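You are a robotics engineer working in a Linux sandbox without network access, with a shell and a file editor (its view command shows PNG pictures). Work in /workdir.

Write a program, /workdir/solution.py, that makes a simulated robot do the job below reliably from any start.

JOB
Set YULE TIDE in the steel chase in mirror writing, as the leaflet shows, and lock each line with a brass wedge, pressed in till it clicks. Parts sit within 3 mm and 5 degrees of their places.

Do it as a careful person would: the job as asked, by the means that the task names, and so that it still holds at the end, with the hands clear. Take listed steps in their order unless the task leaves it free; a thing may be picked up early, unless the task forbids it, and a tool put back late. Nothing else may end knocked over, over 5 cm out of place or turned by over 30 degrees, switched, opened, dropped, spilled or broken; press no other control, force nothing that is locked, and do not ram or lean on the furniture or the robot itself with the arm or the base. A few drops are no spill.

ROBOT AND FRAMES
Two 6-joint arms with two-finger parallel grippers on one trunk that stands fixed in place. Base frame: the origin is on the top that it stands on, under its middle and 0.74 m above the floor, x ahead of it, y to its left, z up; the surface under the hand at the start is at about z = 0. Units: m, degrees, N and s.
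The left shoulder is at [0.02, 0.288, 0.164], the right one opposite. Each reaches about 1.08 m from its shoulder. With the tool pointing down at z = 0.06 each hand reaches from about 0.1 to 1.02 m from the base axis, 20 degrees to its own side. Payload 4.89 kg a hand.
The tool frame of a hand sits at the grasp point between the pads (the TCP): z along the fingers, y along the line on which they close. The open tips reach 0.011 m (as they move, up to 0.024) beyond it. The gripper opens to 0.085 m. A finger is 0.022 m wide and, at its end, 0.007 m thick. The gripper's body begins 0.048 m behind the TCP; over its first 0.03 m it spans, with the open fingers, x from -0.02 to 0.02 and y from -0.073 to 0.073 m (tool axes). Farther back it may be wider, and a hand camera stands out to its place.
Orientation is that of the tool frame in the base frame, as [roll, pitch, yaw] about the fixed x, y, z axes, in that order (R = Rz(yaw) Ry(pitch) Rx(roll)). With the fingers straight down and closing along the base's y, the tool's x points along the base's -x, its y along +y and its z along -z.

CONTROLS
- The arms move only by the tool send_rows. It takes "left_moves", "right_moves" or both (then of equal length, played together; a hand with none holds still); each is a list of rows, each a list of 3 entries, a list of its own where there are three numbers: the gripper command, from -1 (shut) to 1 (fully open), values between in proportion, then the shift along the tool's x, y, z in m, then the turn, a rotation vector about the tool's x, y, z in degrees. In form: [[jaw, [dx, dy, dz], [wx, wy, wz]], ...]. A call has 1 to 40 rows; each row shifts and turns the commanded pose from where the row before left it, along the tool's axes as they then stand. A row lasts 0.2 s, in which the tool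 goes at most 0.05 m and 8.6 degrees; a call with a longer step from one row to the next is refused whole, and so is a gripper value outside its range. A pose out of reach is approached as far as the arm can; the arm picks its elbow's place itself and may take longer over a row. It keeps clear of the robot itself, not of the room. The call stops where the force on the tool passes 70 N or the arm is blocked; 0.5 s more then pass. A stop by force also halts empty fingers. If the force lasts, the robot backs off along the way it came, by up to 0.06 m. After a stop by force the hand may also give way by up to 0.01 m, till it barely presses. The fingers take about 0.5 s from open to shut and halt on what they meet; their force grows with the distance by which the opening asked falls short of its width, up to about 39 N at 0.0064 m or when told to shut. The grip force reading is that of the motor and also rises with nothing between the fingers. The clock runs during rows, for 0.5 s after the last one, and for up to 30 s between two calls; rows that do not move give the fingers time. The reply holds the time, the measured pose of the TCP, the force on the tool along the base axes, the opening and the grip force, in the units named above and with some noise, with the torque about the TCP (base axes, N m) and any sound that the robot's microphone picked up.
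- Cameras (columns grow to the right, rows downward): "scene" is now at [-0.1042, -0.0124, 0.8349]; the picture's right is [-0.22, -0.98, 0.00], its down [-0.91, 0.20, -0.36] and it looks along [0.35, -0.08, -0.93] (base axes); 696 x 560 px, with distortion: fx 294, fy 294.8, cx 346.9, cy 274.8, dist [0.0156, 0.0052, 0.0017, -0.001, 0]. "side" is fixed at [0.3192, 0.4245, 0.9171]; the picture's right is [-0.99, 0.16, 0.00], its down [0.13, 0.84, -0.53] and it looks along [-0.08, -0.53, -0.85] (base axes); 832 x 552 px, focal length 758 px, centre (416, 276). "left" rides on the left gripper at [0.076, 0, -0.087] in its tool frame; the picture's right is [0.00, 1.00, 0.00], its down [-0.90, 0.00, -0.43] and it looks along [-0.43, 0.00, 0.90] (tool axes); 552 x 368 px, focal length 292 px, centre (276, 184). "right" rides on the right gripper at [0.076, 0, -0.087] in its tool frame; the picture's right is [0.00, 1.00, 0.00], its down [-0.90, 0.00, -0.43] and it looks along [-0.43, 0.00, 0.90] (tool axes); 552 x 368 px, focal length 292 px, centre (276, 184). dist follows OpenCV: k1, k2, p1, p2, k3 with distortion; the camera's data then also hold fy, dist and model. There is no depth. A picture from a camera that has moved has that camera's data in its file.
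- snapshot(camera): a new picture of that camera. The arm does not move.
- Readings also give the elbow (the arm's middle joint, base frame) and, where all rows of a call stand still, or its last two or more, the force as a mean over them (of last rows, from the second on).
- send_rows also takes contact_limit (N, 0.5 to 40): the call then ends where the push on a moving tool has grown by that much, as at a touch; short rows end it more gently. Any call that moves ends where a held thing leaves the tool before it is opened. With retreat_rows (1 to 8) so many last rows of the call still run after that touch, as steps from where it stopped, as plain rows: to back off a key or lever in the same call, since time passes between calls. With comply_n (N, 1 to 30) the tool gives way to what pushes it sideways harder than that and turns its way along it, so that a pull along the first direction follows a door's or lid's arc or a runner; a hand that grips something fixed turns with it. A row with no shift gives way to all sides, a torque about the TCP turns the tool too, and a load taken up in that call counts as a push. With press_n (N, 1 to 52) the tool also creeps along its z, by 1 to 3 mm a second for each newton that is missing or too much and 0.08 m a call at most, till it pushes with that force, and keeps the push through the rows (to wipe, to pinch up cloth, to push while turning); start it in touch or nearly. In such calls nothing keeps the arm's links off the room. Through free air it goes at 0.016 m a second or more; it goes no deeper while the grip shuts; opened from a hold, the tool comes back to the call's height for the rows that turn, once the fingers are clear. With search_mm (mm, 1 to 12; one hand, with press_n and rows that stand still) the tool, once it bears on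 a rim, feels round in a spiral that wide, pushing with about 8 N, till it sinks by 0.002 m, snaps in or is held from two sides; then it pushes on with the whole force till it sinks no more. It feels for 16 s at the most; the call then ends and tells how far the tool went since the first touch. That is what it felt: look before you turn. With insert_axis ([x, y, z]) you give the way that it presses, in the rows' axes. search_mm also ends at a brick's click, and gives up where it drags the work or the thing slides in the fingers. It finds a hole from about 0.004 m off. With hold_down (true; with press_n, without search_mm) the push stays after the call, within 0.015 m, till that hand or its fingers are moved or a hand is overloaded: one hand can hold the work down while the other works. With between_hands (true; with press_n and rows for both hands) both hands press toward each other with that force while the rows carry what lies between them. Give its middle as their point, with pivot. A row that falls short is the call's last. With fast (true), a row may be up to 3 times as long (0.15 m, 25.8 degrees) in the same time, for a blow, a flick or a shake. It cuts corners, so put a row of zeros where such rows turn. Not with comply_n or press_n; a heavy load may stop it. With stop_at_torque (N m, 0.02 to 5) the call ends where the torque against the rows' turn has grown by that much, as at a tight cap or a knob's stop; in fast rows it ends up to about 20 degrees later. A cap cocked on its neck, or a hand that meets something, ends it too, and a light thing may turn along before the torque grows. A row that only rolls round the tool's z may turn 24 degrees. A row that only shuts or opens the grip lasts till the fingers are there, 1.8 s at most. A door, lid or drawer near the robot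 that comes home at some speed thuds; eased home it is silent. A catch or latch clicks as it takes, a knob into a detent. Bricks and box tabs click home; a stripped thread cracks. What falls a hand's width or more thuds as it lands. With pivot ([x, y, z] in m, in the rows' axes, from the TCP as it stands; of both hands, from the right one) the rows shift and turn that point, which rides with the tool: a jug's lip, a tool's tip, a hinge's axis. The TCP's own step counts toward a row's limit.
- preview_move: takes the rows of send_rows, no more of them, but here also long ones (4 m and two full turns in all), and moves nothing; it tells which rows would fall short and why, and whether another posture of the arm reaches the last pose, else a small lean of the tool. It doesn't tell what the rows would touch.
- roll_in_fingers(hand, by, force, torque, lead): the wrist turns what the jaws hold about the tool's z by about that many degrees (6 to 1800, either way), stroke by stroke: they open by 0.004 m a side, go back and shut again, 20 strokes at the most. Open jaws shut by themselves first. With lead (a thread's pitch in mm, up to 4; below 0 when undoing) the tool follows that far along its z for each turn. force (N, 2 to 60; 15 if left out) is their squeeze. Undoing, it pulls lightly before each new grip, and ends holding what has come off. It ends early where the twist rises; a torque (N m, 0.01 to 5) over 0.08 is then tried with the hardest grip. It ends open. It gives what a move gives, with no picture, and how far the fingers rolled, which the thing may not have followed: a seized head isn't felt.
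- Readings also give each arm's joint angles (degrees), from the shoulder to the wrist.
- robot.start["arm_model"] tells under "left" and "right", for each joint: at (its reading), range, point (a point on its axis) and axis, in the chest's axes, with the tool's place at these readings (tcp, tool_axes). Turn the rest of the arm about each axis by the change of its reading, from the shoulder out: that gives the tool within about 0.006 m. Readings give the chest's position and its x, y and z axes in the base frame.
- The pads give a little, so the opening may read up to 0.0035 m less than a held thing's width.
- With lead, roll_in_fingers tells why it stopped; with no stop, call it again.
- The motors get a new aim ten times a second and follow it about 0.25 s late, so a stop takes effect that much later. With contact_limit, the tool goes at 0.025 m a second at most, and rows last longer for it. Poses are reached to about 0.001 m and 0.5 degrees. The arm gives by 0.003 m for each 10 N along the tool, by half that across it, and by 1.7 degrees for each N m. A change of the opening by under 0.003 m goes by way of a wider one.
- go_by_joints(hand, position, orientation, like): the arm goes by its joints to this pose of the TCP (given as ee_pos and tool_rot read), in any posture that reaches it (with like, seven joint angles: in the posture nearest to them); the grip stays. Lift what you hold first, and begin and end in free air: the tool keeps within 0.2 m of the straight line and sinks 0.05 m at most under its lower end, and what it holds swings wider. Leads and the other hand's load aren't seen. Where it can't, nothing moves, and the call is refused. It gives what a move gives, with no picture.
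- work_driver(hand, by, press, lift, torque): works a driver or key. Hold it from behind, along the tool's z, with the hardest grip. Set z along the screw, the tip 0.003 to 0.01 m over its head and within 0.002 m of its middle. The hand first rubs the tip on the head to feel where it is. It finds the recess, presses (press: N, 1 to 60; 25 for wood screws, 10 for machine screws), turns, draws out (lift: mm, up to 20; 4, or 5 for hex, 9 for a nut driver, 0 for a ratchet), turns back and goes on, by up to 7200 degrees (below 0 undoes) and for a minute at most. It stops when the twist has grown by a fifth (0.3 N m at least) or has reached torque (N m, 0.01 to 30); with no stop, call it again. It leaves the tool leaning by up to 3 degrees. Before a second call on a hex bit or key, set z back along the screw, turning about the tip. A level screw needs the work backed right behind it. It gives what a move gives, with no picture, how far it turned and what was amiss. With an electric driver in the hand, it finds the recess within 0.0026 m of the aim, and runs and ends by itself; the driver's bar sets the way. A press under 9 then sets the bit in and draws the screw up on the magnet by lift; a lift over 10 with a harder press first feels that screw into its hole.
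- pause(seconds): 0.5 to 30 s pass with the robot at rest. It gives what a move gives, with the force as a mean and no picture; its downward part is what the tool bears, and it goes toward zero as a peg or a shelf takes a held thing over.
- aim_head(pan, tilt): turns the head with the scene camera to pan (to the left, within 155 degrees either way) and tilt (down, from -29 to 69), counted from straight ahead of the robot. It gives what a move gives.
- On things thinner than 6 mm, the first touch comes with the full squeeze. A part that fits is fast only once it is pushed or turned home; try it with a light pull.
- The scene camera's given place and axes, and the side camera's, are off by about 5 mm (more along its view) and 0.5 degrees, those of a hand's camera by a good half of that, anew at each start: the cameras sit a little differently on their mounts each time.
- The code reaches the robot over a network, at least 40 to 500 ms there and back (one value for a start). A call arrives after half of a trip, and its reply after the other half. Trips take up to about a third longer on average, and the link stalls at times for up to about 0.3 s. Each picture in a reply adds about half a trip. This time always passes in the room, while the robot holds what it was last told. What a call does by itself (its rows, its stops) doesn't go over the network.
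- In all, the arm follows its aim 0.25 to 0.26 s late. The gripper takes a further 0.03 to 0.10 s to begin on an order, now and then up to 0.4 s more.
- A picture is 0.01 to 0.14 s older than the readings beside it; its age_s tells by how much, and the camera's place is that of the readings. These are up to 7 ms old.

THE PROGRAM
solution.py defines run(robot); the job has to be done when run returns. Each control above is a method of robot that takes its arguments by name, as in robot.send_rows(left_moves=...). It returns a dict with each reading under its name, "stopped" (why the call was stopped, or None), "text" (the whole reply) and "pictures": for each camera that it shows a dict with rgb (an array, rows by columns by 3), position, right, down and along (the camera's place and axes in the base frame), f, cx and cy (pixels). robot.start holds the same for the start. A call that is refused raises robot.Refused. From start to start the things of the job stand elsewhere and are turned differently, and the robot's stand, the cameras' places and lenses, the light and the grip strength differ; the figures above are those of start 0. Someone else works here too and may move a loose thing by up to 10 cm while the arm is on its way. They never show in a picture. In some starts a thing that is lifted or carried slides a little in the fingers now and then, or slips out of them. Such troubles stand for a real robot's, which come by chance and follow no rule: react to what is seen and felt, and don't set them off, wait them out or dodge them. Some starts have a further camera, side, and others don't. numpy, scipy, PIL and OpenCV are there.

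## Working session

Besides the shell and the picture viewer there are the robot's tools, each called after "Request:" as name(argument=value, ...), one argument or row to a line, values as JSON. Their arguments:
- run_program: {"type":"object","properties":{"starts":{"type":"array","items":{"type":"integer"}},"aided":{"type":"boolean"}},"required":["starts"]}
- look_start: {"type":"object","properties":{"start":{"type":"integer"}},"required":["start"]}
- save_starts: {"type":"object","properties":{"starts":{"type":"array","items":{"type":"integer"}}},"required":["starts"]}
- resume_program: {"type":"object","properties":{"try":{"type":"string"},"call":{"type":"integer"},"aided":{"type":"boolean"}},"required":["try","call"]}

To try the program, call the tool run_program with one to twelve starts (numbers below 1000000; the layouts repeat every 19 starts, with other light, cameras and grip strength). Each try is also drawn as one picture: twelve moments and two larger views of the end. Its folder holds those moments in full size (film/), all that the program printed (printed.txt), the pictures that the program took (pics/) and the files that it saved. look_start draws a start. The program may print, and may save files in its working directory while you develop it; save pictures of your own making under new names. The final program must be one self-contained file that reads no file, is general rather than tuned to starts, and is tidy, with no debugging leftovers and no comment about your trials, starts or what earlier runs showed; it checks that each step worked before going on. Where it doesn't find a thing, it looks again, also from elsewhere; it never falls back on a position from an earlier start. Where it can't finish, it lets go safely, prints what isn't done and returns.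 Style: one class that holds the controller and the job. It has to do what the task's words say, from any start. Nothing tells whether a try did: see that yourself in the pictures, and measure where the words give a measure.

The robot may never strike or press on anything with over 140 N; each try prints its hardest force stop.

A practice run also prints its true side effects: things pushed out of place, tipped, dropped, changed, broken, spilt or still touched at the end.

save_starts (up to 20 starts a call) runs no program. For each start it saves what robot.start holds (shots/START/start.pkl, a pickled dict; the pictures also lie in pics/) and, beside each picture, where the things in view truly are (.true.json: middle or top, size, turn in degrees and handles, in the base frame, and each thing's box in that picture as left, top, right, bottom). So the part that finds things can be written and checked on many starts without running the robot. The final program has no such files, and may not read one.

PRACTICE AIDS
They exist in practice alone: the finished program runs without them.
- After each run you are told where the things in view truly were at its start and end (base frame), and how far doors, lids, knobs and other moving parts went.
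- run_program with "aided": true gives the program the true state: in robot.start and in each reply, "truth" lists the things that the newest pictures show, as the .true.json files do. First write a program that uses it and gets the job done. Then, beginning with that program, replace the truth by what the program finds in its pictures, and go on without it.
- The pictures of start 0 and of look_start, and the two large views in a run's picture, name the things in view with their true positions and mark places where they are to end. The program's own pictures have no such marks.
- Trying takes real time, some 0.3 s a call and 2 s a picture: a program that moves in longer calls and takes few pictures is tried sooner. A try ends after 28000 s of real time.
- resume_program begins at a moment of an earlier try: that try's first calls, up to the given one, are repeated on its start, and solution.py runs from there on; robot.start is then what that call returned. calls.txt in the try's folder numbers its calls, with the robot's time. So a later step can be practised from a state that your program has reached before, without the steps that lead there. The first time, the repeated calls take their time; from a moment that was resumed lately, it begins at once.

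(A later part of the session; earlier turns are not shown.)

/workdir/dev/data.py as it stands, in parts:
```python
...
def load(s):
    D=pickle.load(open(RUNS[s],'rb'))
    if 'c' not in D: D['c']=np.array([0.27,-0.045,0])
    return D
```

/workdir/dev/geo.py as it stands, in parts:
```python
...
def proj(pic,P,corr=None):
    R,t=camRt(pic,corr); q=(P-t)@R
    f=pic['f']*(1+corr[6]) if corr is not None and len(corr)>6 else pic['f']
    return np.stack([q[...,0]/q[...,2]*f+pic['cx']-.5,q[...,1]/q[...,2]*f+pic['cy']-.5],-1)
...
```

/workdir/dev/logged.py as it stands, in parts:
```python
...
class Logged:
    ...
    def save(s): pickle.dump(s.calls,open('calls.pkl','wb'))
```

```bash
cd /workdir && cat dev/collect.py dev/data.py dev/geo.py dev/logged.py dev/m.py
```

```text
import sys,pickle,time
for f in ('00_head','10_geometry','20_robot'): exec(open(f'/workdir/dev/parts/{f}.py').read())
np.set_printoptions(suppress=True,precision=4,linewidth=160)
class Col:
    def __init__(s,robot):
        s.robot=robot; s.last=robot.start; s.opening={h:OPEN for h in SIDE}; s.aim={h:s.tool(h) for h in SIDE}; s.log=[]; s.boxes=[]; s.things={}
        s.park={h:shift([0.42,0.33*SIDE[h],0.31])@pointing_down(0) for h in SIDE}; s.c=None
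    def tool(s,h):
        T=shift(s.last[h+'_ee_pos']);T[:3,:3]=Rotation.from_euler('xyz',s.last[h+'_tool_rot'],degrees=True).as_matrix();return T
    def rows(s,h,poses):
        st=inv(np.concatenate([s.aim[h][None],poses[:-1]]))@poses
        return [[s.opening[h]/OPEN*2-1,d.tolist(),w.tolist()] for d,w in zip(st[:,:3,3],rotation_of(st))]
    def send(s,h,poses):
        for i in range(0,len(poses),40):
            P=poses[i:i+40]; s.last=s.robot.send_rows(**{h+'_moves':s.rows(h,P)})
            m=s.tool(h);a=P[-1];e=m[:3,3]-a[:3,3]
            if s.last['stopped'] or np.linalg.norm(e)>0.004: print('SHORT',h,e,len(s.robot.calls)-1); s.aim[h]=m; return np.linalg.norm(e)<0.015
            s.aim[h]=shift(0.5*e)@a@turn(rotation_of(inv(a)@m),0.2)
        return True
    def margin(s,h,tools):
        rods,roll,ok=arm_shape(h,tools)
        B=hand_balls(s.opening[h])[::3]; B=np.vstack([B,hand_balls(OPEN)[-5:]])
        pts=place(tools,B[:,:3]); rad=B[:,3]
        arm=[(a[...,None,:]+(b-a)[...,None,:]*np.linspace(0,1,n)[:,None],np.full(n,r)) for (a,b,r),n in ((rods['forearm'],7),(rods['wrist'],4),(rods['neck'],3))]
        ap=np.concatenate([a for a,_ in arm],-2); ar=np.concatenate([r for _,r in arm])
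        allp=np.concatenate([pts,ap],-2); allr=np.r_[rad,ar]
        m=[(rod_distance(pts,a,b)-rad-r).min(-1)-0.03 for a,b,r in (rods[k] for k in('base','shoulder','upper arm','forearm'))]
        m+=[(rod_distance(ap[...,7:,:],a,b)-ar[7:]-r).min(-1)-0.045 for a,b,r in (rods['base'],)]
        m+=[(rod_distance(allp,a,b)-allr-r).min(-1)-0.035 for a,b,r in arm_shape(OTHER[h],s.aim[OTHER[h]])[0].values()]
        m+=[(rod_distance(allp,np.array(a),np.array(b))-allr-r).min(-1)-0.015 for a,b,r in HEAD_POLE]
        env=allp[...,2]-0.045
        for T,lo,hi in s.boxes: env=np.minimum(env,box_distance(allp,T,np.array(lo),np.array(hi)))
        m.append((env-allr).min(-1)-0.012)
        return np.where(ok,np.min(m,0),-1),roll
    def route(s,h,goal):
        a=s.aim[h]; top=max(a[2,3],goal[2,3])
        for hub in (False,True):
          for H in (None,top,top+0.05,max(top,0.2),max(top,0.31)):
            for lw in (False,True):
                if H is None:
                    if hub: continue
                    legs=[glide(a,goal,lw)]
                else:
                    u,v=shift(Z*(H-a[2,3]))@a,shift(Z*(H-goal[2,3]))@goal
                    mid=glide(u,v,lw); legs=[glide(a,u),mid,glide(v,goal)]
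                    if hub:
                        m=mid[len(mid)//2].copy(); m=turn(swing(m[:3,2],-Z))@m; m[:3,3]=[0.36,(u[1,3]+v[1,3])/4,H]
                        legs[1]=np.concatenate([glide(u,m),glide(m,v)])
                P=np.concatenate([a[None]]+legs); mg,roll=s.margin(h,P)
                if mg.min()>=min(0,mg[0]-0.001) and np.abs(np.diff(roll)).max()<60: return legs
    def travel(s,h,goal):
        legs=s.route(h,goal)
        if legs is None: return False
        P=np.concatenate(legs); Q=P[np.unique(np.r_[np.arange(2,len(P),3),np.cumsum([len(l) for l in legs])-1])]
        t=s.robot.preview_move(**{h+'_moves':s.rows(h,Q)})['text']
        if 'every row is in reach' not in t: print('PREVIEW',h,len(s.robot.calls)-1); return False
        for l in legs:
            if np.abs(l[-1]-s.aim[h]).max()>0.002 and not s.send(h,l): return False
        return True
    def use(s,h):
        o=OTHER[h]
        if np.linalg.norm(s.aim[o][:3,3]-s.park[o][:3,3])>0.01:
            if not s.travel(o,s.park[o]): print('cannot park',o)
    def snap(s,h,tag):
        r=s.robot.snapshot(camera=h); p=r['pictures'][h]
        for t in r['truth']:
            k=t['name']
            if k in('letter e block','brass wedge'):
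                k=k+str(np.round(t['centre'][:2],2))
                if any(n.startswith(t['name']) and np.linalg.norm(np.array(u['centre'])-t['centre'])<0.01 for n,u in s.things.items()): continue
            s.things[k]=t
        s.log.append(dict(h=h,tag=tag,pic=p,pose=s.tool(h),truth=r['truth']))
    def look(s,h,eye,target,tag,yaw=None,pitches=(-25,-10,5,20)):
        s.use(h)
        G=grid(np.arange(-180,180,15),pitches); T=pointing_down(G[:,0],G[:,1]); T=shift(eye-(T@CAMERA)[:,:3,3])@T
        q=place(inv(T@CAMERA),np.array([target]))[:,0]; u,v=q[:,0]/q[:,2],q[:,1]/q[:,2]
        ok=(s.margin(h,T)[0]>0.002)&(np.abs(u)<0.45)&(v>-0.4)&(v<0.06)
        ref=s.aim[h] if yaw is None else pointing_down(yaw,-25)
        cost=np.linalg.norm(rotation_of(inv(ref)@T),axis=1)/90+np.hypot(u,v+0.1)*(2 if yaw is None else 0.2)
        for i in [i for i in np.argsort(cost) if ok[i]][:3]:
            if s.travel(h,T[i]): s.snap(h,tag); return True
        return False
def run(robot):
    sys.path.insert(0,'/workdir/dev'); from logged import Logged; robot=Logged(robot)
    s=Col(robot); t0=time.time()
    for h in SIDE:
        a=s.aim[h]; s.send(h,glide(a,shift(Z*max(0,0.31-a[2,3]))@a))
    for h in SIDE: s.travel(h,s.park[h])
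    for h in SIDE:
        s.look(h,np.array([0.28,0.12*SIDE[h],0.41]),[0.3,0.12*SIDE[h],0],'first',0)
    c=[np.array(s.things[n]['centre'])*[1,1,0]-d for n,d in (('steel type chase',[0,0,0]),('type project board',[0.045,0,0]),('letter f block',[0.05,-0.15,0]),('letter p block',[-0.04,0.15,0]),('letter v block',[0.13,-0.23,0])) if n in s.things][0]; s.c=c
    s.boxes=[(shift(c+[0.135,y,0]),[-0.125,-0.1,0],[0.125,0.1,0.052]) for y in(0.42,-0.42)]+[(shift(c+[0.135,y,0]),[-0.1,-0.08,0],[0.1,0.08,0.125]) for y in(0.42,-0.42)]
    s.boxes+=[(shift(c+[0.2,0,0])@turn(Y,25),[0,-0.26,-0.05],[0.2,0.27,0.3]),(shift(c),[0.43,-2,0],[2,2,2]),(shift(c),[-2,0.65,0],[2,2,2])]
    s.park={h:shift([0.42,c[1]+0.36*SIDE[h],0.31])@pointing_down(0) for h in SIDE}
    for h in ('right','left'):
        k=SIDE[h]
        for x,y in ((0.27,0.14),(0.25,0.43),(0.02,0.43)):
            e=c+[x,y*k,0.41]; ok=s.look(h,e,c+[x*0.9,y*k*0.85,0],'high',0) or s.look(h,e+[0.08,0,0],c+[x*0.9+0.05,y*k*0.85,0],'high',0)
            if not ok: print('no view',h,x,y)
        for x,y in ((0.1,0.26),(-0.11,0.26),(-0.15,0.09),(0.12,0.09)):
            e=c+[x,y*k,0.29]
            if not (s.look(h,e,e*[1,1,0],'low',0) or s.look(h,e+[0.05,0,0],e*[1,1,0],'low',0)): print('no view',h,x,y)
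        for yaw,back in ((-90,0.0),(0,0.11),(90,0.1)):
            d=np.array([np.cos(np.radians(yaw)),np.sin(np.radians(yaw)),0])
            T=pointing_down(yaw,-22 if back==0 else 10); T=shift(c+Z*(0.21 if back==0 else 0.19)-d*back-(T@CAMERA)[:3,3])@T
            if s.travel(h,T): s.snap(h,'cal')
            else: print('no cal',h,yaw)
    todo=[t for n,t in s.things.items() if 'wedge' in n or ('block' in n and (t['tilt']>5))]
    rest=[t for n,t in s.things.items() if 'block' in n and t not in todo]
    rng=np.random.default_rng(int(abs(s.last['clock'])*10)); todo+=[rest[i] for i in rng.permutation(len(rest))[:2]]
    for t in sorted(todo,key=lambda t:-t['centre'][1]):
        p=np.array(t['centre']); h='left' if p[1]>c[1] else 'right'; n=0
        s.look(h,p+[0,0,0.18],p,('close',t['name'],tuple(p))) or s.look(h,p+[0.04,-0.02*SIDE[h],0.18],p,('close',t['name'],tuple(p)))
        for az in (180,60,-60):
            for d in (0,30,-30,55,-55):
                a=np.radians(az+d)
                if s.look(h,p+[0.11*np.cos(a),0.11*np.sin(a),0.15],p,('close',t['name'],tuple(p))): n+=1;break
    pickle.dump(dict(log=s.log,things=list(s.things.values()),c=c),open('log.pkl','wb'))
    robot.save(); print('pictures',len(s.log),'clock',s.last['clock'],'real',time.time()-t0)
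import pickle,glob,numpy as np
RUNS={int(p.split('start')[-1].split('/')[0]):p for p in sorted(glob.glob('/workdir/runs/0[01][019]_start*/log.pkl')) if p.split('/')[3][:3] in('009','010','011')}
def load(s):
    D=pickle.load(open(RUNS[s],'rb'))
    if 'c' not in D: D['c']=np.array([0.27,-0.045,0])
    return D
import numpy as np, cv2, pickle
from scipy.spatial.transform import Rotation as Rot
np.set_printoptions(suppress=True, precision=4, linewidth=160)
def camRt(pic,corr=None):
    R=np.column_stack([pic['right'],pic['down'],pic['along']]); U,_,Vt=np.linalg.svd(R); R=U@Vt
    t=np.array(pic['position'],float)
    if corr is not None:
        t=t+R@corr[:3]; R=R@Rot.from_rotvec(corr[3:6]).as_matrix()
    return R,t
def proj(pic,P,corr=None):
    R,t=camRt(pic,corr); q=(P-t)@R
    f=pic['f']*(1+corr[6]) if corr is not None and len(corr)>6 else pic['f']
    return np.stack([q[...,0]/q[...,2]*f+pic['cx']-.5,q[...,1]/q[...,2]*f+pic['cy']-.5],-1)
def rect(pic,c,u,v,half,res,corr=None):
    a=np.arange(-half[0],half[0],res)+res/2;b=np.arange(-half[1],half[1],res)+res/2
    P=np.array(c)+a[None,:,None]*np.array(u)+b[:,None,None]*np.array(v)
    uv=proj(pic,P,corr).astype(np.float32)
    return cv2.remap(pic['rgb'],uv[...,0],uv[...,1],cv2.INTER_CUBIC)
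def save(fn,ims,cols):
    ims=list(ims)
    H=max(i.shape[0] for i in ims);W=max(i.shape[1] for i in ims)
    ims=[cv2.copyMakeBorder(i if i.ndim==3 else np.dstack([i]*3),0,H-i.shape[0],0,W-i.shape[1],0) for i in ims]
    while len(ims)%cols: ims.append(ims[0]*0)
    cv2.imwrite(fn,np.vstack([np.hstack(ims[i:i+cols]) for i in range(0,len(ims),cols)])[...,::-1])
import pickle
class Logged:
    """dev only: records every call"""
    def __init__(s,robot):
        s._r=robot; s.start=robot.start; s.Refused=robot.Refused; s.calls=[('start',{},{k:v for k,v in robot.start.items() if k!='pictures'})]
    def __getattr__(s,n):
        f=getattr(s._r,n)
        def g(**kw):
            r=f(**kw); s.calls.append((n,kw,r if n=='snapshot' else {k:v for k,v in r.items() if k!='pictures'})); return r
        return g
    def save(s): pickle.dump(s.calls,open('calls.pkl','wb'))
import sys,cv2,numpy as np
# usage: m.py out scale cols [rot180] files...
out=sys.argv[1]; sc=float(sys.argv[2]); cols=int(sys.argv[3]); fs=sys.argv[4:]
rot=False
if fs[0]=='rot': rot=True; fs=fs[1:]
ims=[]
for f in fs:
    im=cv2.imread(f)
    if rot: im=im[::-1,::-1]
    im=cv2.resize(im,None,fx=sc,fy=sc,interpolation=cv2.INTER_CUBIC if sc>1 else cv2.INTER_AREA)
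    cv2.putText(im,f.split('/')[-1][:-4],(3,14),0,0.5,(0,0,255),1)
    ims.append(im)
H=max(i.shape[0] for i in ims);W=max(i.shape[1] for i in ims)
ims=[cv2.copyMakeBorder(i,0,H-i.shape[0],0,W-i.shape[1],0) for i in ims]
while len(ims)%cols: ims.append(ims[0]*0)
cv2.imwrite(out,np.vstack([np.hstack(ims[i:i+cols]) for i in range(0,len(ims),cols)]))
```

View /workdir/start0/pics/000_side.png

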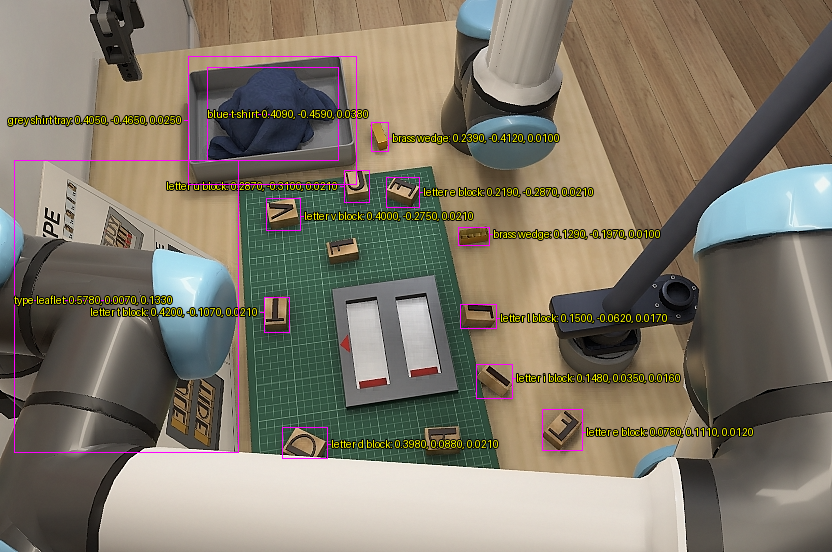

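```bash
cd /workdir/dev && cat > v1.py <<'E'
import sys
from data import *; from geo import *
s=int(sys.argv[1]); D=load(s); tags=sys.argv[2].split(',')
ims=[]
for i,e in enumerate(D['log']):
    t=e['tag'] if isinstance(e['tag'],str) else e['tag'][0]
    if t in tags:
        im=e['pic']['rgb'].copy(); cv2.putText(im,f"{i} {t} {e['h']}",(3,14),0,0.5,(255,0,0),1); ims.append(im)
save('/workdir/tmp/a.png',ims,int(sys.argv[3]) if len(sys.argv)>3 else 3)
E
python v1.py 4 first,high,low 4; python -c "
from data import *
D=load(4)
for t in D['things']: print({k:(np.round(v,4).tolist() if isinstance(v,(list,float)) and k!='handles' else v) for k,v in t.items() if k not in ('box',)})
print(D['log'][0]['pic'].keys())
"
```

```text
{'name': 'letter y block', 'centre': [0.244, 0.228, 0.021], 'size': [0.032, 0.042, 0.023], 'yaw': -108.0, 'tilt': 0, 'foot_top_z': [0.009, 0.032]}
{'name': 'letter u block', 'centre': [0.161, -0.123, 0.021], 'size': [0.031, 0.042, 0.023], 'yaw': -63.0, 'tilt': 0, 'foot_top_z': [0.009, 0.032]}
{'name': 'letter l block', 'centre': [0.116, -0.017, 0.021], 'size': [0.024, 0.042, 0.023], 'yaw': -22.0, 'tilt': 0, 'foot_top_z': [0.009, 0.032]}
{'name': 'letter e block', 'centre': [0.374, 0.089, 0.021], 'size': [0.027, 0.042, 0.023], 'yaw': -25.0, 'tilt': 0, 'foot_top_z': [0.009, 0.032]}
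{'name': 'letter t block', 'centre': [0.094, -0.201, 0.012], 'size': [0.03, 0.042, 0.023], 'yaw': 5.0, 'tilt': 0, 'foot_top_z': [0.0, 0.023]}
{'name': 'letter i block', 'centre': [0.107, 0.041, 0.018], 'size': [0.014, 0.042, 0.023], 'yaw': 104.0, 'tilt': 21, 'foot_top_z': [0.0, 0.037]}
{'name': 'letter d block', 'centre': [0.422, 0.28, 0.019], 'size': [0.034, 0.042, 0.023], 'yaw': 65.0, 'tilt': 19, 'foot_top_z': [0.0, 0.038]}
{'name': 'letter e block', 'centre': [0.356, 0.177, 0.021], 'size': [0.027, 0.042, 0.023], 'yaw': -120.0, 'tilt': 0, 'foot_top_z': [0.009, 0.032]}
{'name': 'brass wedge', 'centre': [0.106, -0.105, 0.01], 'size': [0.016, 0.042, 0.019], 'yaw': 3.0, 'tilt': 0, 'foot_top_z': [0.0, 0.019]}
{'name': 'brass wedge', 'centre': [0.325, -0.304, 0.008], 'size': [0.016, 0.042, 0.019], 'yaw': -90.0, 'tilt': 90, 'foot_top_z': [0.0, 0.016]}
{'name': 'blue t-shirt', 'centre': [0.359, -0.41, 0.038], 'corners': [[0.249, -0.431, 0.005], [0.349, -0.506, 0.006], [0.46, -0.365, 0.012], [0.363, -0.321, 0.028]], 'top_z': 0.116}
{'name': 'letter p block', 'centre': [0.18, 0.155, 0.021], 'size': [0.028, 0.042, 0.023], 'yaw': -96.0, 'tilt': 0, 'foot_top_z': [0.009, 0.032]}
{'name': 'letter v block', 'centre': [0.35, -0.225, 0.021], 'size': [0.035, 0.042, 0.023], 'yaw': -85.0, 'tilt': 0, 'foot_top_z': [0.009, 0.032]}
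{'name': 'grey shirt tray', 'centre': [0.355, -0.416, 0.025], 'size': [0.2, 0.25, 0.05], 'yaw': -90.0, 'tilt': 0, 'foot_top_z': [0.0, 0.05]}
{'name': 'type project board', 'centre': [0.265, 0.005, 0.005], 'size': [0.59, 0.3, 0.009], 'yaw': -90.0, 'tilt': 0, 'foot_top_z': [0.0, 0.009]}
{'name': 'type leaflet', 'centre': [0.525, 0.005, 0.133], 'size': [0.42, 0.193, 0.265], 'yaw': -90.0, 'tilt': 0, 'foot_top_z': [0.0, 0.265]}
{'name': 'letter f block', 'centre': [0.27, -0.145, 0.021], 'size': [0.026, 0.042, 0.023], 'yaw': -87.0, 'tilt': 0, 'foot_top_z': [0.009, 0.032]}
{'name': 'red t-shirt', 'centre': [0.35, 0.429, 0.039], 'corners': [[0.256, 0.44, 0.008], [0.296, 0.339, 0.005], [0.459, 0.426, 0.007], [0.409, 0.517, 0.019]], 'top_z': 0.125}
{'name': 'white shirt tray', 'centre': [0.355, 0.425, 0.025], 'size': [0.2, 0.25, 0.05], 'yaw': -90.0, 'tilt': 0, 'foot_top_z': [0.0, 0.05]}
{'name': 'steel type chase', 'centre': [0.22, 0.005, 0.016], 'size': [0.176, 0.144, 0.013], 'yaw': -90.0, 'tilt': 0, 'foot_top_z': [0.009, 0.022]}
dict_keys(['position', 'right', 'down', 'along', 'f', 'cx', 'cy', 'age_s', 'rgb'])
```

View /workdir/tmp/a.png

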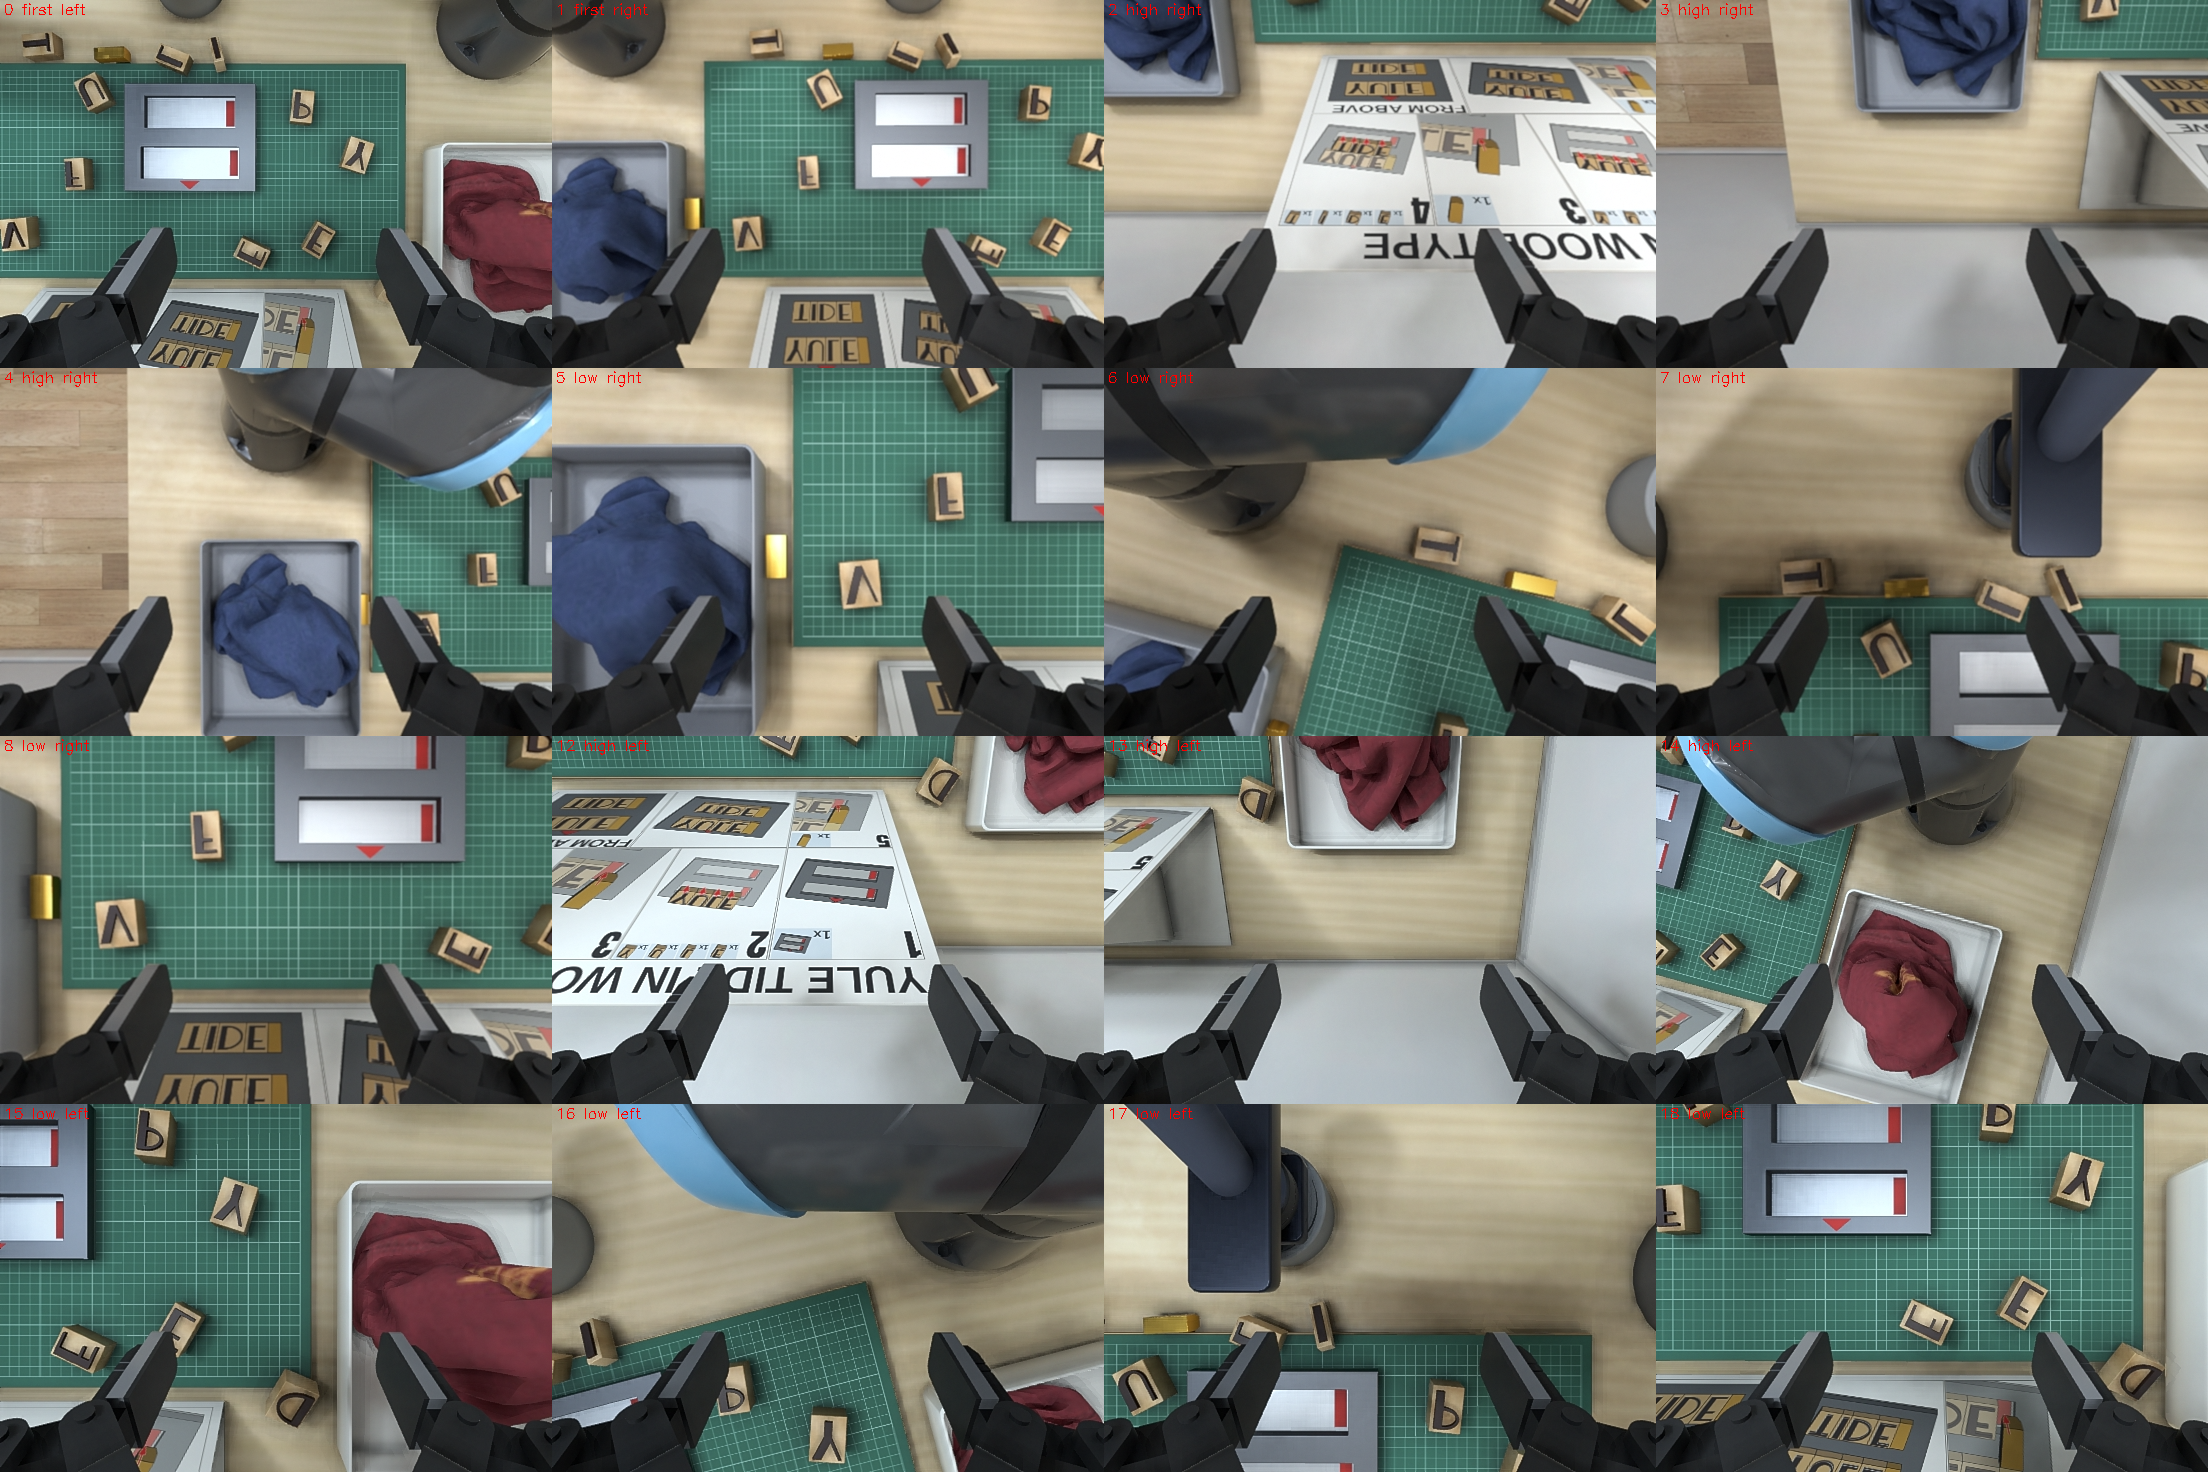

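```bash
cd /workdir/dev && cat > data.py <<'E'
import pickle,glob,numpy as np,os
from scipy.spatial.transform import Rotation
RUNS={int(p.split('start')[-1].split('/')[0]):p for p in sorted(glob.glob('/workdir/runs/0[01][019]_start*/log.pkl')) if p.split('/')[3][:3] in('009','010','011')}
def tool(r,h):
    T=np.eye(4);T[:3,3]=r[h+'_ee_pos'];T[:3,:3]=Rotation.from_euler('xyz',r[h+'_tool_rot'],degrees=True).as_matrix();return T
def load(s):
    D=pickle.load(open(RUNS[s],'rb'))
    if 'c' not in D: D['c']=np.array([0.27,-0.045,0])
    f=RUNS[s].replace('log.pkl','calls.pkl')
    if os.path.exists(f):
        i=0
        for n,kw,r in pickle.load(open(f,'rb')):
            if 'left_ee_pos' in r: last=r
            if n=='snapshot': D['log'][i]['tools']={h:tool(last,h) for h in('left','right')}; i+=1
    else:
        for e in D['log']: e['tools']={e['h']:e['pose']}
    for e in D['log']: e['kind']=e['tag'] if isinstance(e['tag'],str) else e['tag'][0]
    return D
E
cat > t8.py <<'E'
from data import *; from geo import *
ims=[]
for s in RUNS:
    D=load(s); c=D['c']
    for e in D['log'][:2]:
        p=e['pic']; im=cv2.blur(p['rgb'],(3,3)).astype(float)
        def col(P):
            uv=proj(p,np.array(P)).round().astype(int); ok=(uv[:,0]>0)&(uv[:,0]<552)&(uv[:,1]>0)&(uv[:,1]<225)
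            return np.median(im[uv[ok,1],uv[ok,0]],0) if ok.any() else np.full(3,np.nan)
        g=np.random.default_rng(0).uniform(-1,1,(400,3))
        mat=col(c+[0.045,0,0.009]+g*[0.14,0.29,0]); tab=col(c+[-0.15,0,0]+g*[0.04,0.25,0]); wh=col(c+[0.034,-0.01,0.012]+g*[0.01,0.04,0]); st=col(c+[0,0,0.022]+g*[0.006,0.06,0])
        l=lambda v:np.log(v[[0,2]]/v[1])
        print(s,e['h'][0],mat.round(),l(mat).round(2),'tab',tab.round(),(l(tab)-l(mat)).round(2),'wh',wh.round(),(l(wh)-l(mat)).round(2),'st',st.round(),(l(st)-l(mat)).round(2))
E
python t8.py 2>/dev/null; python - <<'E'
import pickle,cv2,numpy as np,sys
sys.path.insert(0,'/workdir/dev')
from geo import *
ims=[]
for s in (0,1,2,3,6,7,8,13):
    d=pickle.load(open(f'/workdir/shots/{s}/start.pkl','rb')); ims.append(cv2.resize(d['pictures']['scene']['rgb'],None,fx=0.7,fy=0.7,interpolation=cv2.INTER_AREA)); print(s,d['head pan, tilt'],d['left_ee_pos'],d['right_ee_pos'])
save('/workdir/tmp/a.png',ims,4)
E
```

```text
0 l [ 66. 102.  83.] [-0.44 -0.21] tab [165. 147. 110.] [ 0.55 -0.08] wh [212. 214. 210.] [0.42 0.18] st [116. 121. 123.] [0.39 0.22]
0 r [63. 96. 77.] [-0.42 -0.22] tab [174. 151. 111.] [ 0.56 -0.09] wh [229. 225. 214.] [0.44 0.17] st [126. 124. 121.] [0.44 0.2 ]
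1 l [56. 82. 65.] [-0.38 -0.23] tab [174. 149. 108.] [ 0.53 -0.1 ] wh [nan nan nan] [nan nan] st [96. 92. 89.] [0.42 0.19]
1 r [70. 90. 70.] [-0.24 -0.24] tab [183. 151. 104.] [ 0.44 -0.13] wh [nan nan nan] [nan nan] st [113. 105.  95.] [0.32 0.14]
2 l [65. 98. 83.] [-0.41 -0.17] tab [205. 177. 142.] [ 0.56 -0.05] wh [232. 229. 227.] [0.42 0.16] st [147. 147. 151.] [0.41 0.19]
2 r [ 83. 125. 108.] [-0.41 -0.15] tab [235. 205. 165.] [ 0.55 -0.07] wh [nan nan nan] [nan nan] st [164. 162. 165.] [0.42 0.17]
3 l [61. 88. 69.] [-0.37 -0.24] tab [172. 147. 109.] [ 0.53 -0.06] wh [nan nan nan] [nan nan] st [125. 122. 119.] [0.39 0.22]
3 r [66. 90. 70.] [-0.31 -0.26] tab [177. 142. 101.] [ 0.53 -0.08] wh [nan nan nan] [nan nan] st [115. 105.  97.] [0.4  0.18]
4 l [ 68. 112. 102.] [-0.5 -0.1] tab [174. 165. 138.] [ 0.55 -0.08] wh [234. 254. 255.] [0.41 0.1 ] st [137. 152. 169.] [0.39 0.2 ]
4 r [ 81. 126. 112.] [-0.44 -0.12] tab [198. 179. 146.] [ 0.54 -0.09] wh [255. 255. 255.] [0.44 0.12] st [150. 157. 167.] [0.4  0.18]
5 l [59. 93. 74.] [-0.46 -0.23] tab [185. 169. 126.] [ 0.55 -0.06] wh [nan nan nan] [nan nan] st [125. 130. 125.] [0.42 0.19]
5 r [ 88. 121.  94.] [-0.32 -0.26] tab [231. 188. 135.] [ 0.53 -0.07] wh [nan nan nan] [nan nan] st [167. 155. 141.] [0.4  0.16]
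6 l [52. 78. 62.] [-0.41 -0.24] tab [171. 145. 108.] [ 0.57 -0.06] wh [nan nan nan] [nan nan] st [116. 111. 107.] [0.45 0.2 ]
6 r [71. 99. 81.] [-0.33 -0.2 ] tab [191. 160. 120.] [ 0.51 -0.09] wh [nan nan nan] [nan nan] st [131. 122. 118.] [0.4  0.16]
7 l [ 71. 108.  96.] [-0.42 -0.12] tab [194. 172. 141.] [ 0.54 -0.08] wh [nan nan nan] [nan nan] st [147. 149. 160.] [0.41 0.19]
7 r [ 77. 113.  96.] [-0.38 -0.16] tab [206. 177. 141.] [ 0.54 -0.07] wh [nan nan nan] [nan nan] st [147. 143. 147.] [0.41 0.19]
8 l [50. 79. 66.] [-0.46 -0.17] tab [140. 126.  98.] [ 0.56 -0.08] wh [nan nan nan] [nan nan] st [ 93.  98. 103.] [0.41 0.22]
8 r [57. 76. 60.] [-0.29 -0.24] tab [174. 136.  99.] [ 0.54 -0.07] wh [nan nan nan] [nan nan] st [99. 88. 82.] [0.42 0.18]
9 l [62. 95. 78.] [-0.43 -0.2 ] tab [152. 132.  97.] [ 0.57 -0.11] wh [177. 176. 171.] [0.43 0.17] st [104. 106. 106.] [0.41 0.2 ]
9 r [61. 94. 80.] [-0.44 -0.17] tab [159. 143. 109.] [ 0.54 -0.1 ] wh [200. 202. 201.] [0.43 0.16] st [109. 111. 113.] [0.42 0.18]
10 l [56. 80. 63.] [-0.36 -0.24] tab [172. 145. 107.] [ 0.53 -0.07] wh [nan nan nan] [nan nan] st [119. 116. 113.] [0.38 0.21]
10 r [58. 82. 66.] [-0.35 -0.22] tab [173. 140. 102.] [ 0.56 -0.1 ] wh [nan nan nan] [nan nan] st [115. 105. 101.] [0.44 0.18]
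11 l [ 74. 102.  80.] [-0.31 -0.24] tab [193. 157. 116.] [ 0.52 -0.07] wh [228. 212. 203.] [0.39 0.19] st [132. 124. 122.] [0.38 0.22]
11 r [67. 95. 77.] [-0.35 -0.21] tab [182. 149. 111.] [ 0.55 -0.08] wh [226. 209. 200.] [0.43 0.17] st [130. 119. 116.] [0.44 0.18]
12 l [60. 98. 89.] [-0.49 -0.1 ] tab [156. 146. 121.] [ 0.56 -0.09] wh [225. 238. 252.] [0.43 0.15] st [126. 137. 151.] [0.41 0.19]
12 r [ 67. 105.  93.] [-0.45 -0.12] tab [168. 152. 121.] [ 0.55 -0.11] wh [228. 230. 231.] [0.44 0.13] st [122. 125. 131.] [0.42 0.17]
13 l [52. 76. 63.] [-0.38 -0.19] tab [147. 126.  96.] [ 0.53 -0.08] wh [nan nan nan] [nan nan] st [97. 96. 99.] [0.39 0.22]
13 r [48. 75. 65.] [-0.45 -0.14] tab [157. 136. 107.] [ 0.59 -0.1 ] wh [nan nan nan] [nan nan] st [86. 85. 87.] [0.46 0.17]
14 l [60. 87. 67.] [-0.37 -0.26] tab [183. 155. 114.] [ 0.54 -0.05] wh [nan nan nan] [nan nan] st [129. 123. 119.] [0.42 0.23]
14 r [66. 97. 76.] [-0.38 -0.24] tab [201. 171. 127.] [ 0.54 -0.05] wh [nan nan nan] [nan nan] st [139. 132. 127.] [0.43 0.2 ]
15 l [59. 82. 64.] [-0.33 -0.25] tab [174. 145. 104.] [ 0.51 -0.08] wh [nan nan nan] [nan nan] st [117. 111. 106.] [0.38 0.2 ]
15 r [56. 81. 66.] [-0.37 -0.2 ] tab [155. 130.  95.] [ 0.54 -0.11] wh [nan nan nan] [nan nan] st [97. 92. 89.] [0.42 0.17]
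16 l [64. 96. 79.] [-0.41 -0.19] tab [177. 153. 114.] [ 0.55 -0.1 ] wh [243. 240. 234.] [0.42 0.17] st [140. 139. 138.] [0.41 0.19]
16 r [67. 92. 72.] [-0.32 -0.25] tab [174. 141. 100.] [ 0.53 -0.1 ] wh [236. 217. 199.] [0.4  0.16] st [128. 117. 109.] [0.41 0.17]
17 l [ 77. 107.  86.] [-0.33 -0.22] tab [211. 176. 131.] [ 0.51 -0.08] wh [254. 243. 235.] [0.37 0.19] st [142. 136. 135.] [0.37 0.21]
17 r [63. 92. 73.] [-0.38 -0.23] tab [181. 152. 113.] [ 0.55 -0.07] wh [238. 226. 215.] [0.43 0.18] st [136. 128. 124.] [0.44 0.2 ]
18 l [ 80. 121. 101.] [-0.41 -0.18] tab [216. 187. 146.] [ 0.55 -0.07] wh [246. 243. 241.] [0.42 0.17] st [150. 152. 156.] [0.39 0.21]
18 r [ 71. 112.  95.] [-0.45 -0.16] tab [193. 172. 138.] [ 0.57 -0.06] wh [243. 243. 243.] [0.45 0.16] st [146. 150. 155.] [0.42 0.19]
20 l [49. 66. 52.] [-0.31 -0.25] tab [158. 127.  91.] [ 0.52 -0.09] wh [nan nan nan] [nan nan] st [86. 78. 74.] [0.4  0.19]
20 r [62. 78. 61.] [-0.23 -0.25] tab [162. 131.  93.] [ 0.44 -0.1 ] wh [nan nan nan] [nan nan] st [100.  91.  85.] [0.32 0.18]
25 l [ 70. 103.  85.] [-0.39 -0.19] tab [217. 186. 144.] [ 0.55 -0.06] wh [nan nan nan] [nan nan] st [142. 140. 140.] [0.41 0.19]
25 r [ 74. 108.  90.] [-0.37 -0.17] tab [199. 170. 130.] [ 0.53 -0.1 ] wh [nan nan nan] [nan nan] st [134. 129. 128.] [0.41 0.16]
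27 l [47. 71. 59.] [-0.41 -0.19] tab [139. 118.  89.] [ 0.58 -0.1 ] wh [nan nan nan] [nan nan] st [88. 86. 88.] [0.44 0.21]
27 r [52. 79. 65.] [-0.41 -0.2 ] tab [161. 138. 106.] [ 0.56 -0.07] wh [nan nan nan] [nan nan] st [89. 88. 88.] [0.42 0.2 ]
0 [-12.6, 68.8] [0.5455, 0.1313, 0.2618] [0.5324, -0.3334, 0.3024]Traceback (most recent call last):
  File "<stdin>", line 6, in <module>
KeyError: 'head pan, tilt'
```

View /workdir/tmp/a.png

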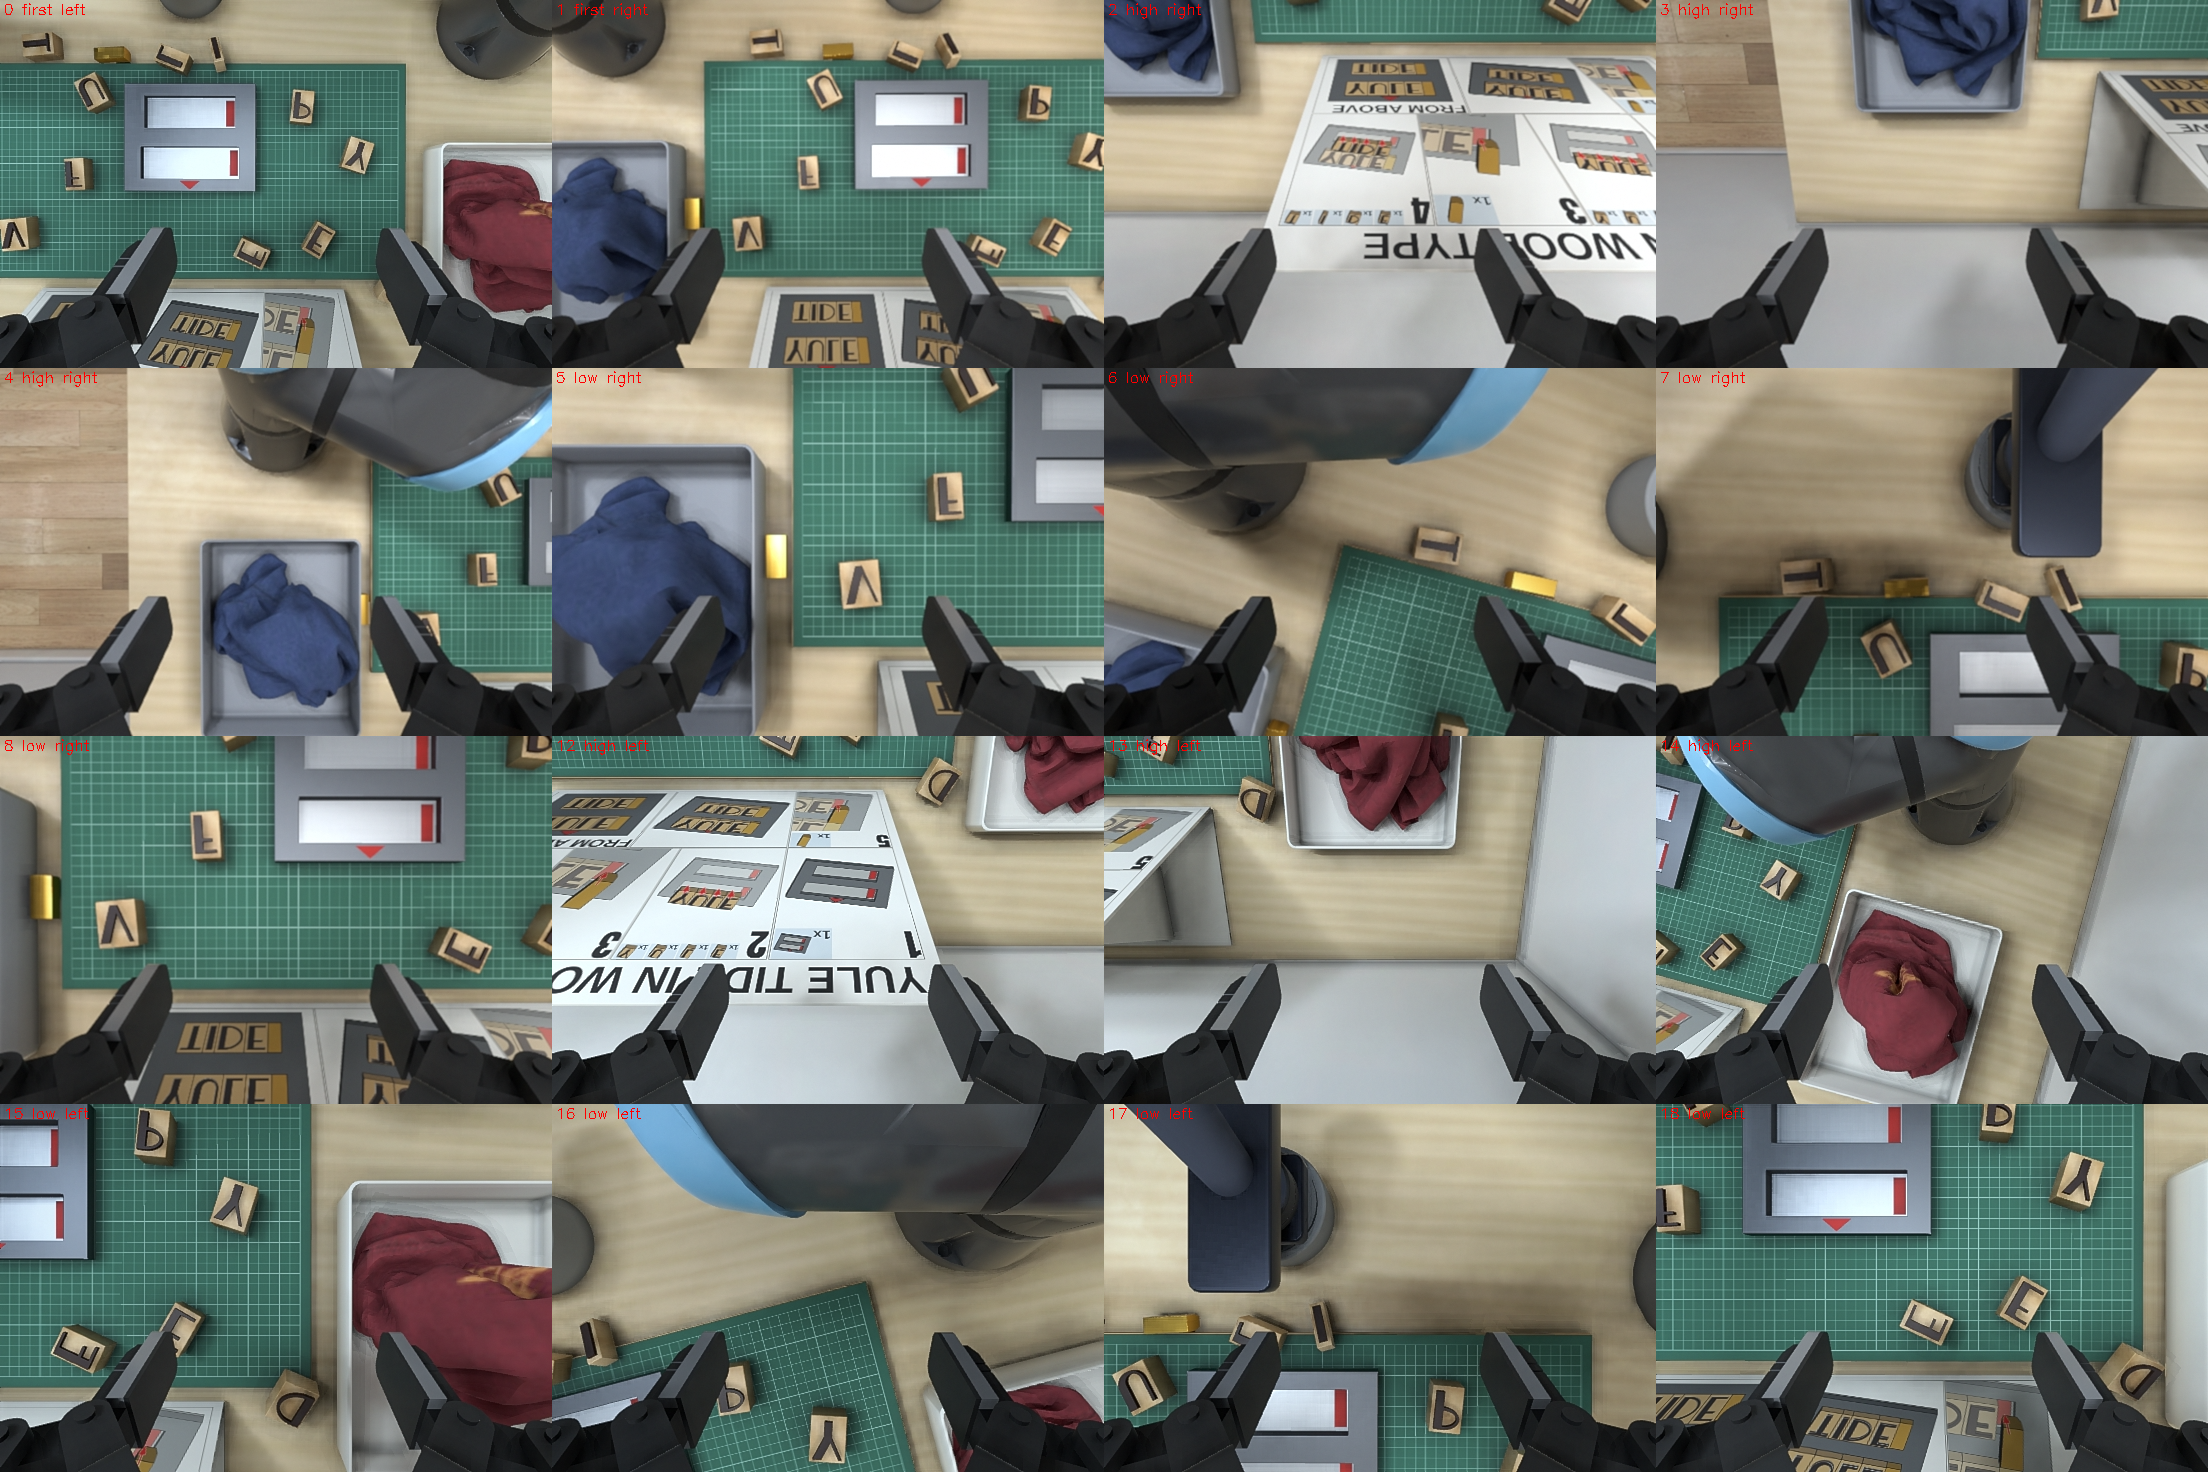

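```bash
cd /workdir/dev && python - <<'E'
import pickle,cv2,numpy as np,sys
from geo import *
ims=[]
for s in range(19):
    d=pickle.load(open(f'/workdir/shots/{s}/start.pkl','rb')); p=d['pictures']['scene']
    if s in(0,1,2,3,6,7,8,13): ims.append(cv2.resize(p['rgb'],(420,338),interpolation=cv2.INTER_AREA))
    print(s,d.get('head pan, tilt'),np.round(p['position'],2),np.round(p['along'],2),p['rgb'].shape[:2],round(p['f']),'dist' in p,np.round(d['left_ee_pos'],2),np.round(d['right_ee_pos'],2))
save('/workdir/tmp/a.png',ims,4)
E
```

```text
0 [-12.6, 68.8] [-0.1  -0.01  0.83] [ 0.35 -0.08 -0.93] (560, 696) 294 True [0.55 0.13 0.26] [ 0.53 -0.33  0.3 ]
1 None [ 0.06 -0.07  1.03] [ 0.25  0.3  -0.92] (560, 696) 535 True [0.51 0.46 0.35] [ 0.56 -0.06  0.33]
2 None [-0.04 -0.02  1.07] [ 0.31  0.07 -0.95] (560, 696) 512 True [0.54 0.34 0.34] [ 0.55 -0.12  0.35]
3 None [0.12 0.13 1.04] [ 0.12 -0.02 -0.99] (560, 696) 614 True [0.45 0.42 0.29] [ 0.47 -0.03  0.29]
4 None [-0.1   0.08  1.03] [ 0.36 -0.04 -0.93] (560, 696) 515 True [0.51 0.32 0.28] [ 0.55 -0.11  0.33]
5 None [ 0.07 -0.01  1.13] [ 0.26  0.09 -0.96] (560, 696) 532 True [0.57 0.47 0.34] [ 0.55 -0.11  0.31]
6 None [ 0.04 -0.    1.12] [ 0.26  0.07 -0.96] (560, 696) 416 True [0.64 0.47 0.34] [ 0.56 -0.04  0.26]
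7 None [0.06 0.01 1.12] [ 0.2   0.03 -0.98] (560, 696) 609 True [0.54 0.43 0.26] [ 0.56 -0.08  0.25]
8 None [0.08 0.14 1.01] [ 0.17 -0.24 -0.96] (560, 696) 506 True [0.53 0.19 0.35] [ 0.58 -0.28  0.29]
9 None [-0.08  0.08  0.95] [ 0.41 -0.22 -0.88] (560, 696) 593 True [0.55 0.11 0.31] [ 0.47 -0.31  0.35]
10 None [-0.04  0.    1.05] [ 0.31  0.05 -0.95] (560, 696) 584 True [0.51 0.4  0.3 ] [ 0.55 -0.1   0.28]
11 None [0.1 0.  1. ] [ 0.27 -0.03 -0.96] (560, 696) 534 True [0.51 0.24 0.35] [ 0.59 -0.19  0.34]
12 None [0.   0.07 1.13] [ 0.21  0.06 -0.98] (560, 696) 468 True [0.53 0.45 0.35] [ 0.56 -0.05  0.28]
13 None [ 0.01 -0.08  1.12] [ 0.31 -0.01 -0.95] (560, 696) 575 True [0.55 0.12 0.31] [ 0.64 -0.47  0.33]
14 None [0.25 0.12 1.01] [ 0.14 -0.04 -0.99] (560, 696) 592 True [0.52 0.3  0.33] [ 0.62 -0.08  0.26]
15 None [ 0.05 -0.18  1.07] [ 0.26  0.31 -0.92] (560, 696) 530 True [0.68 0.36 0.29] [ 0.53 -0.2   0.3 ]
16 None [ 0.04 -0.05  1.04] [ 0.28  0.13 -0.95] (560, 696) 713 True [0.34 0.44 0.29] [0.47 0.09 0.33]
17 None [0.13 0.02 1.41] [ 0.12  0.03 -0.99] (560, 696) 589 True [0.51 0.24 0.29] [ 0.59 -0.18  0.26]
18 None [ 0.47 -0.48  1.07] [-0.22  0.39 -0.9 ] (560, 696) 692 True [ 0.47 -0.01  0.3 ] [ 0.52 -0.61  0.28]
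```

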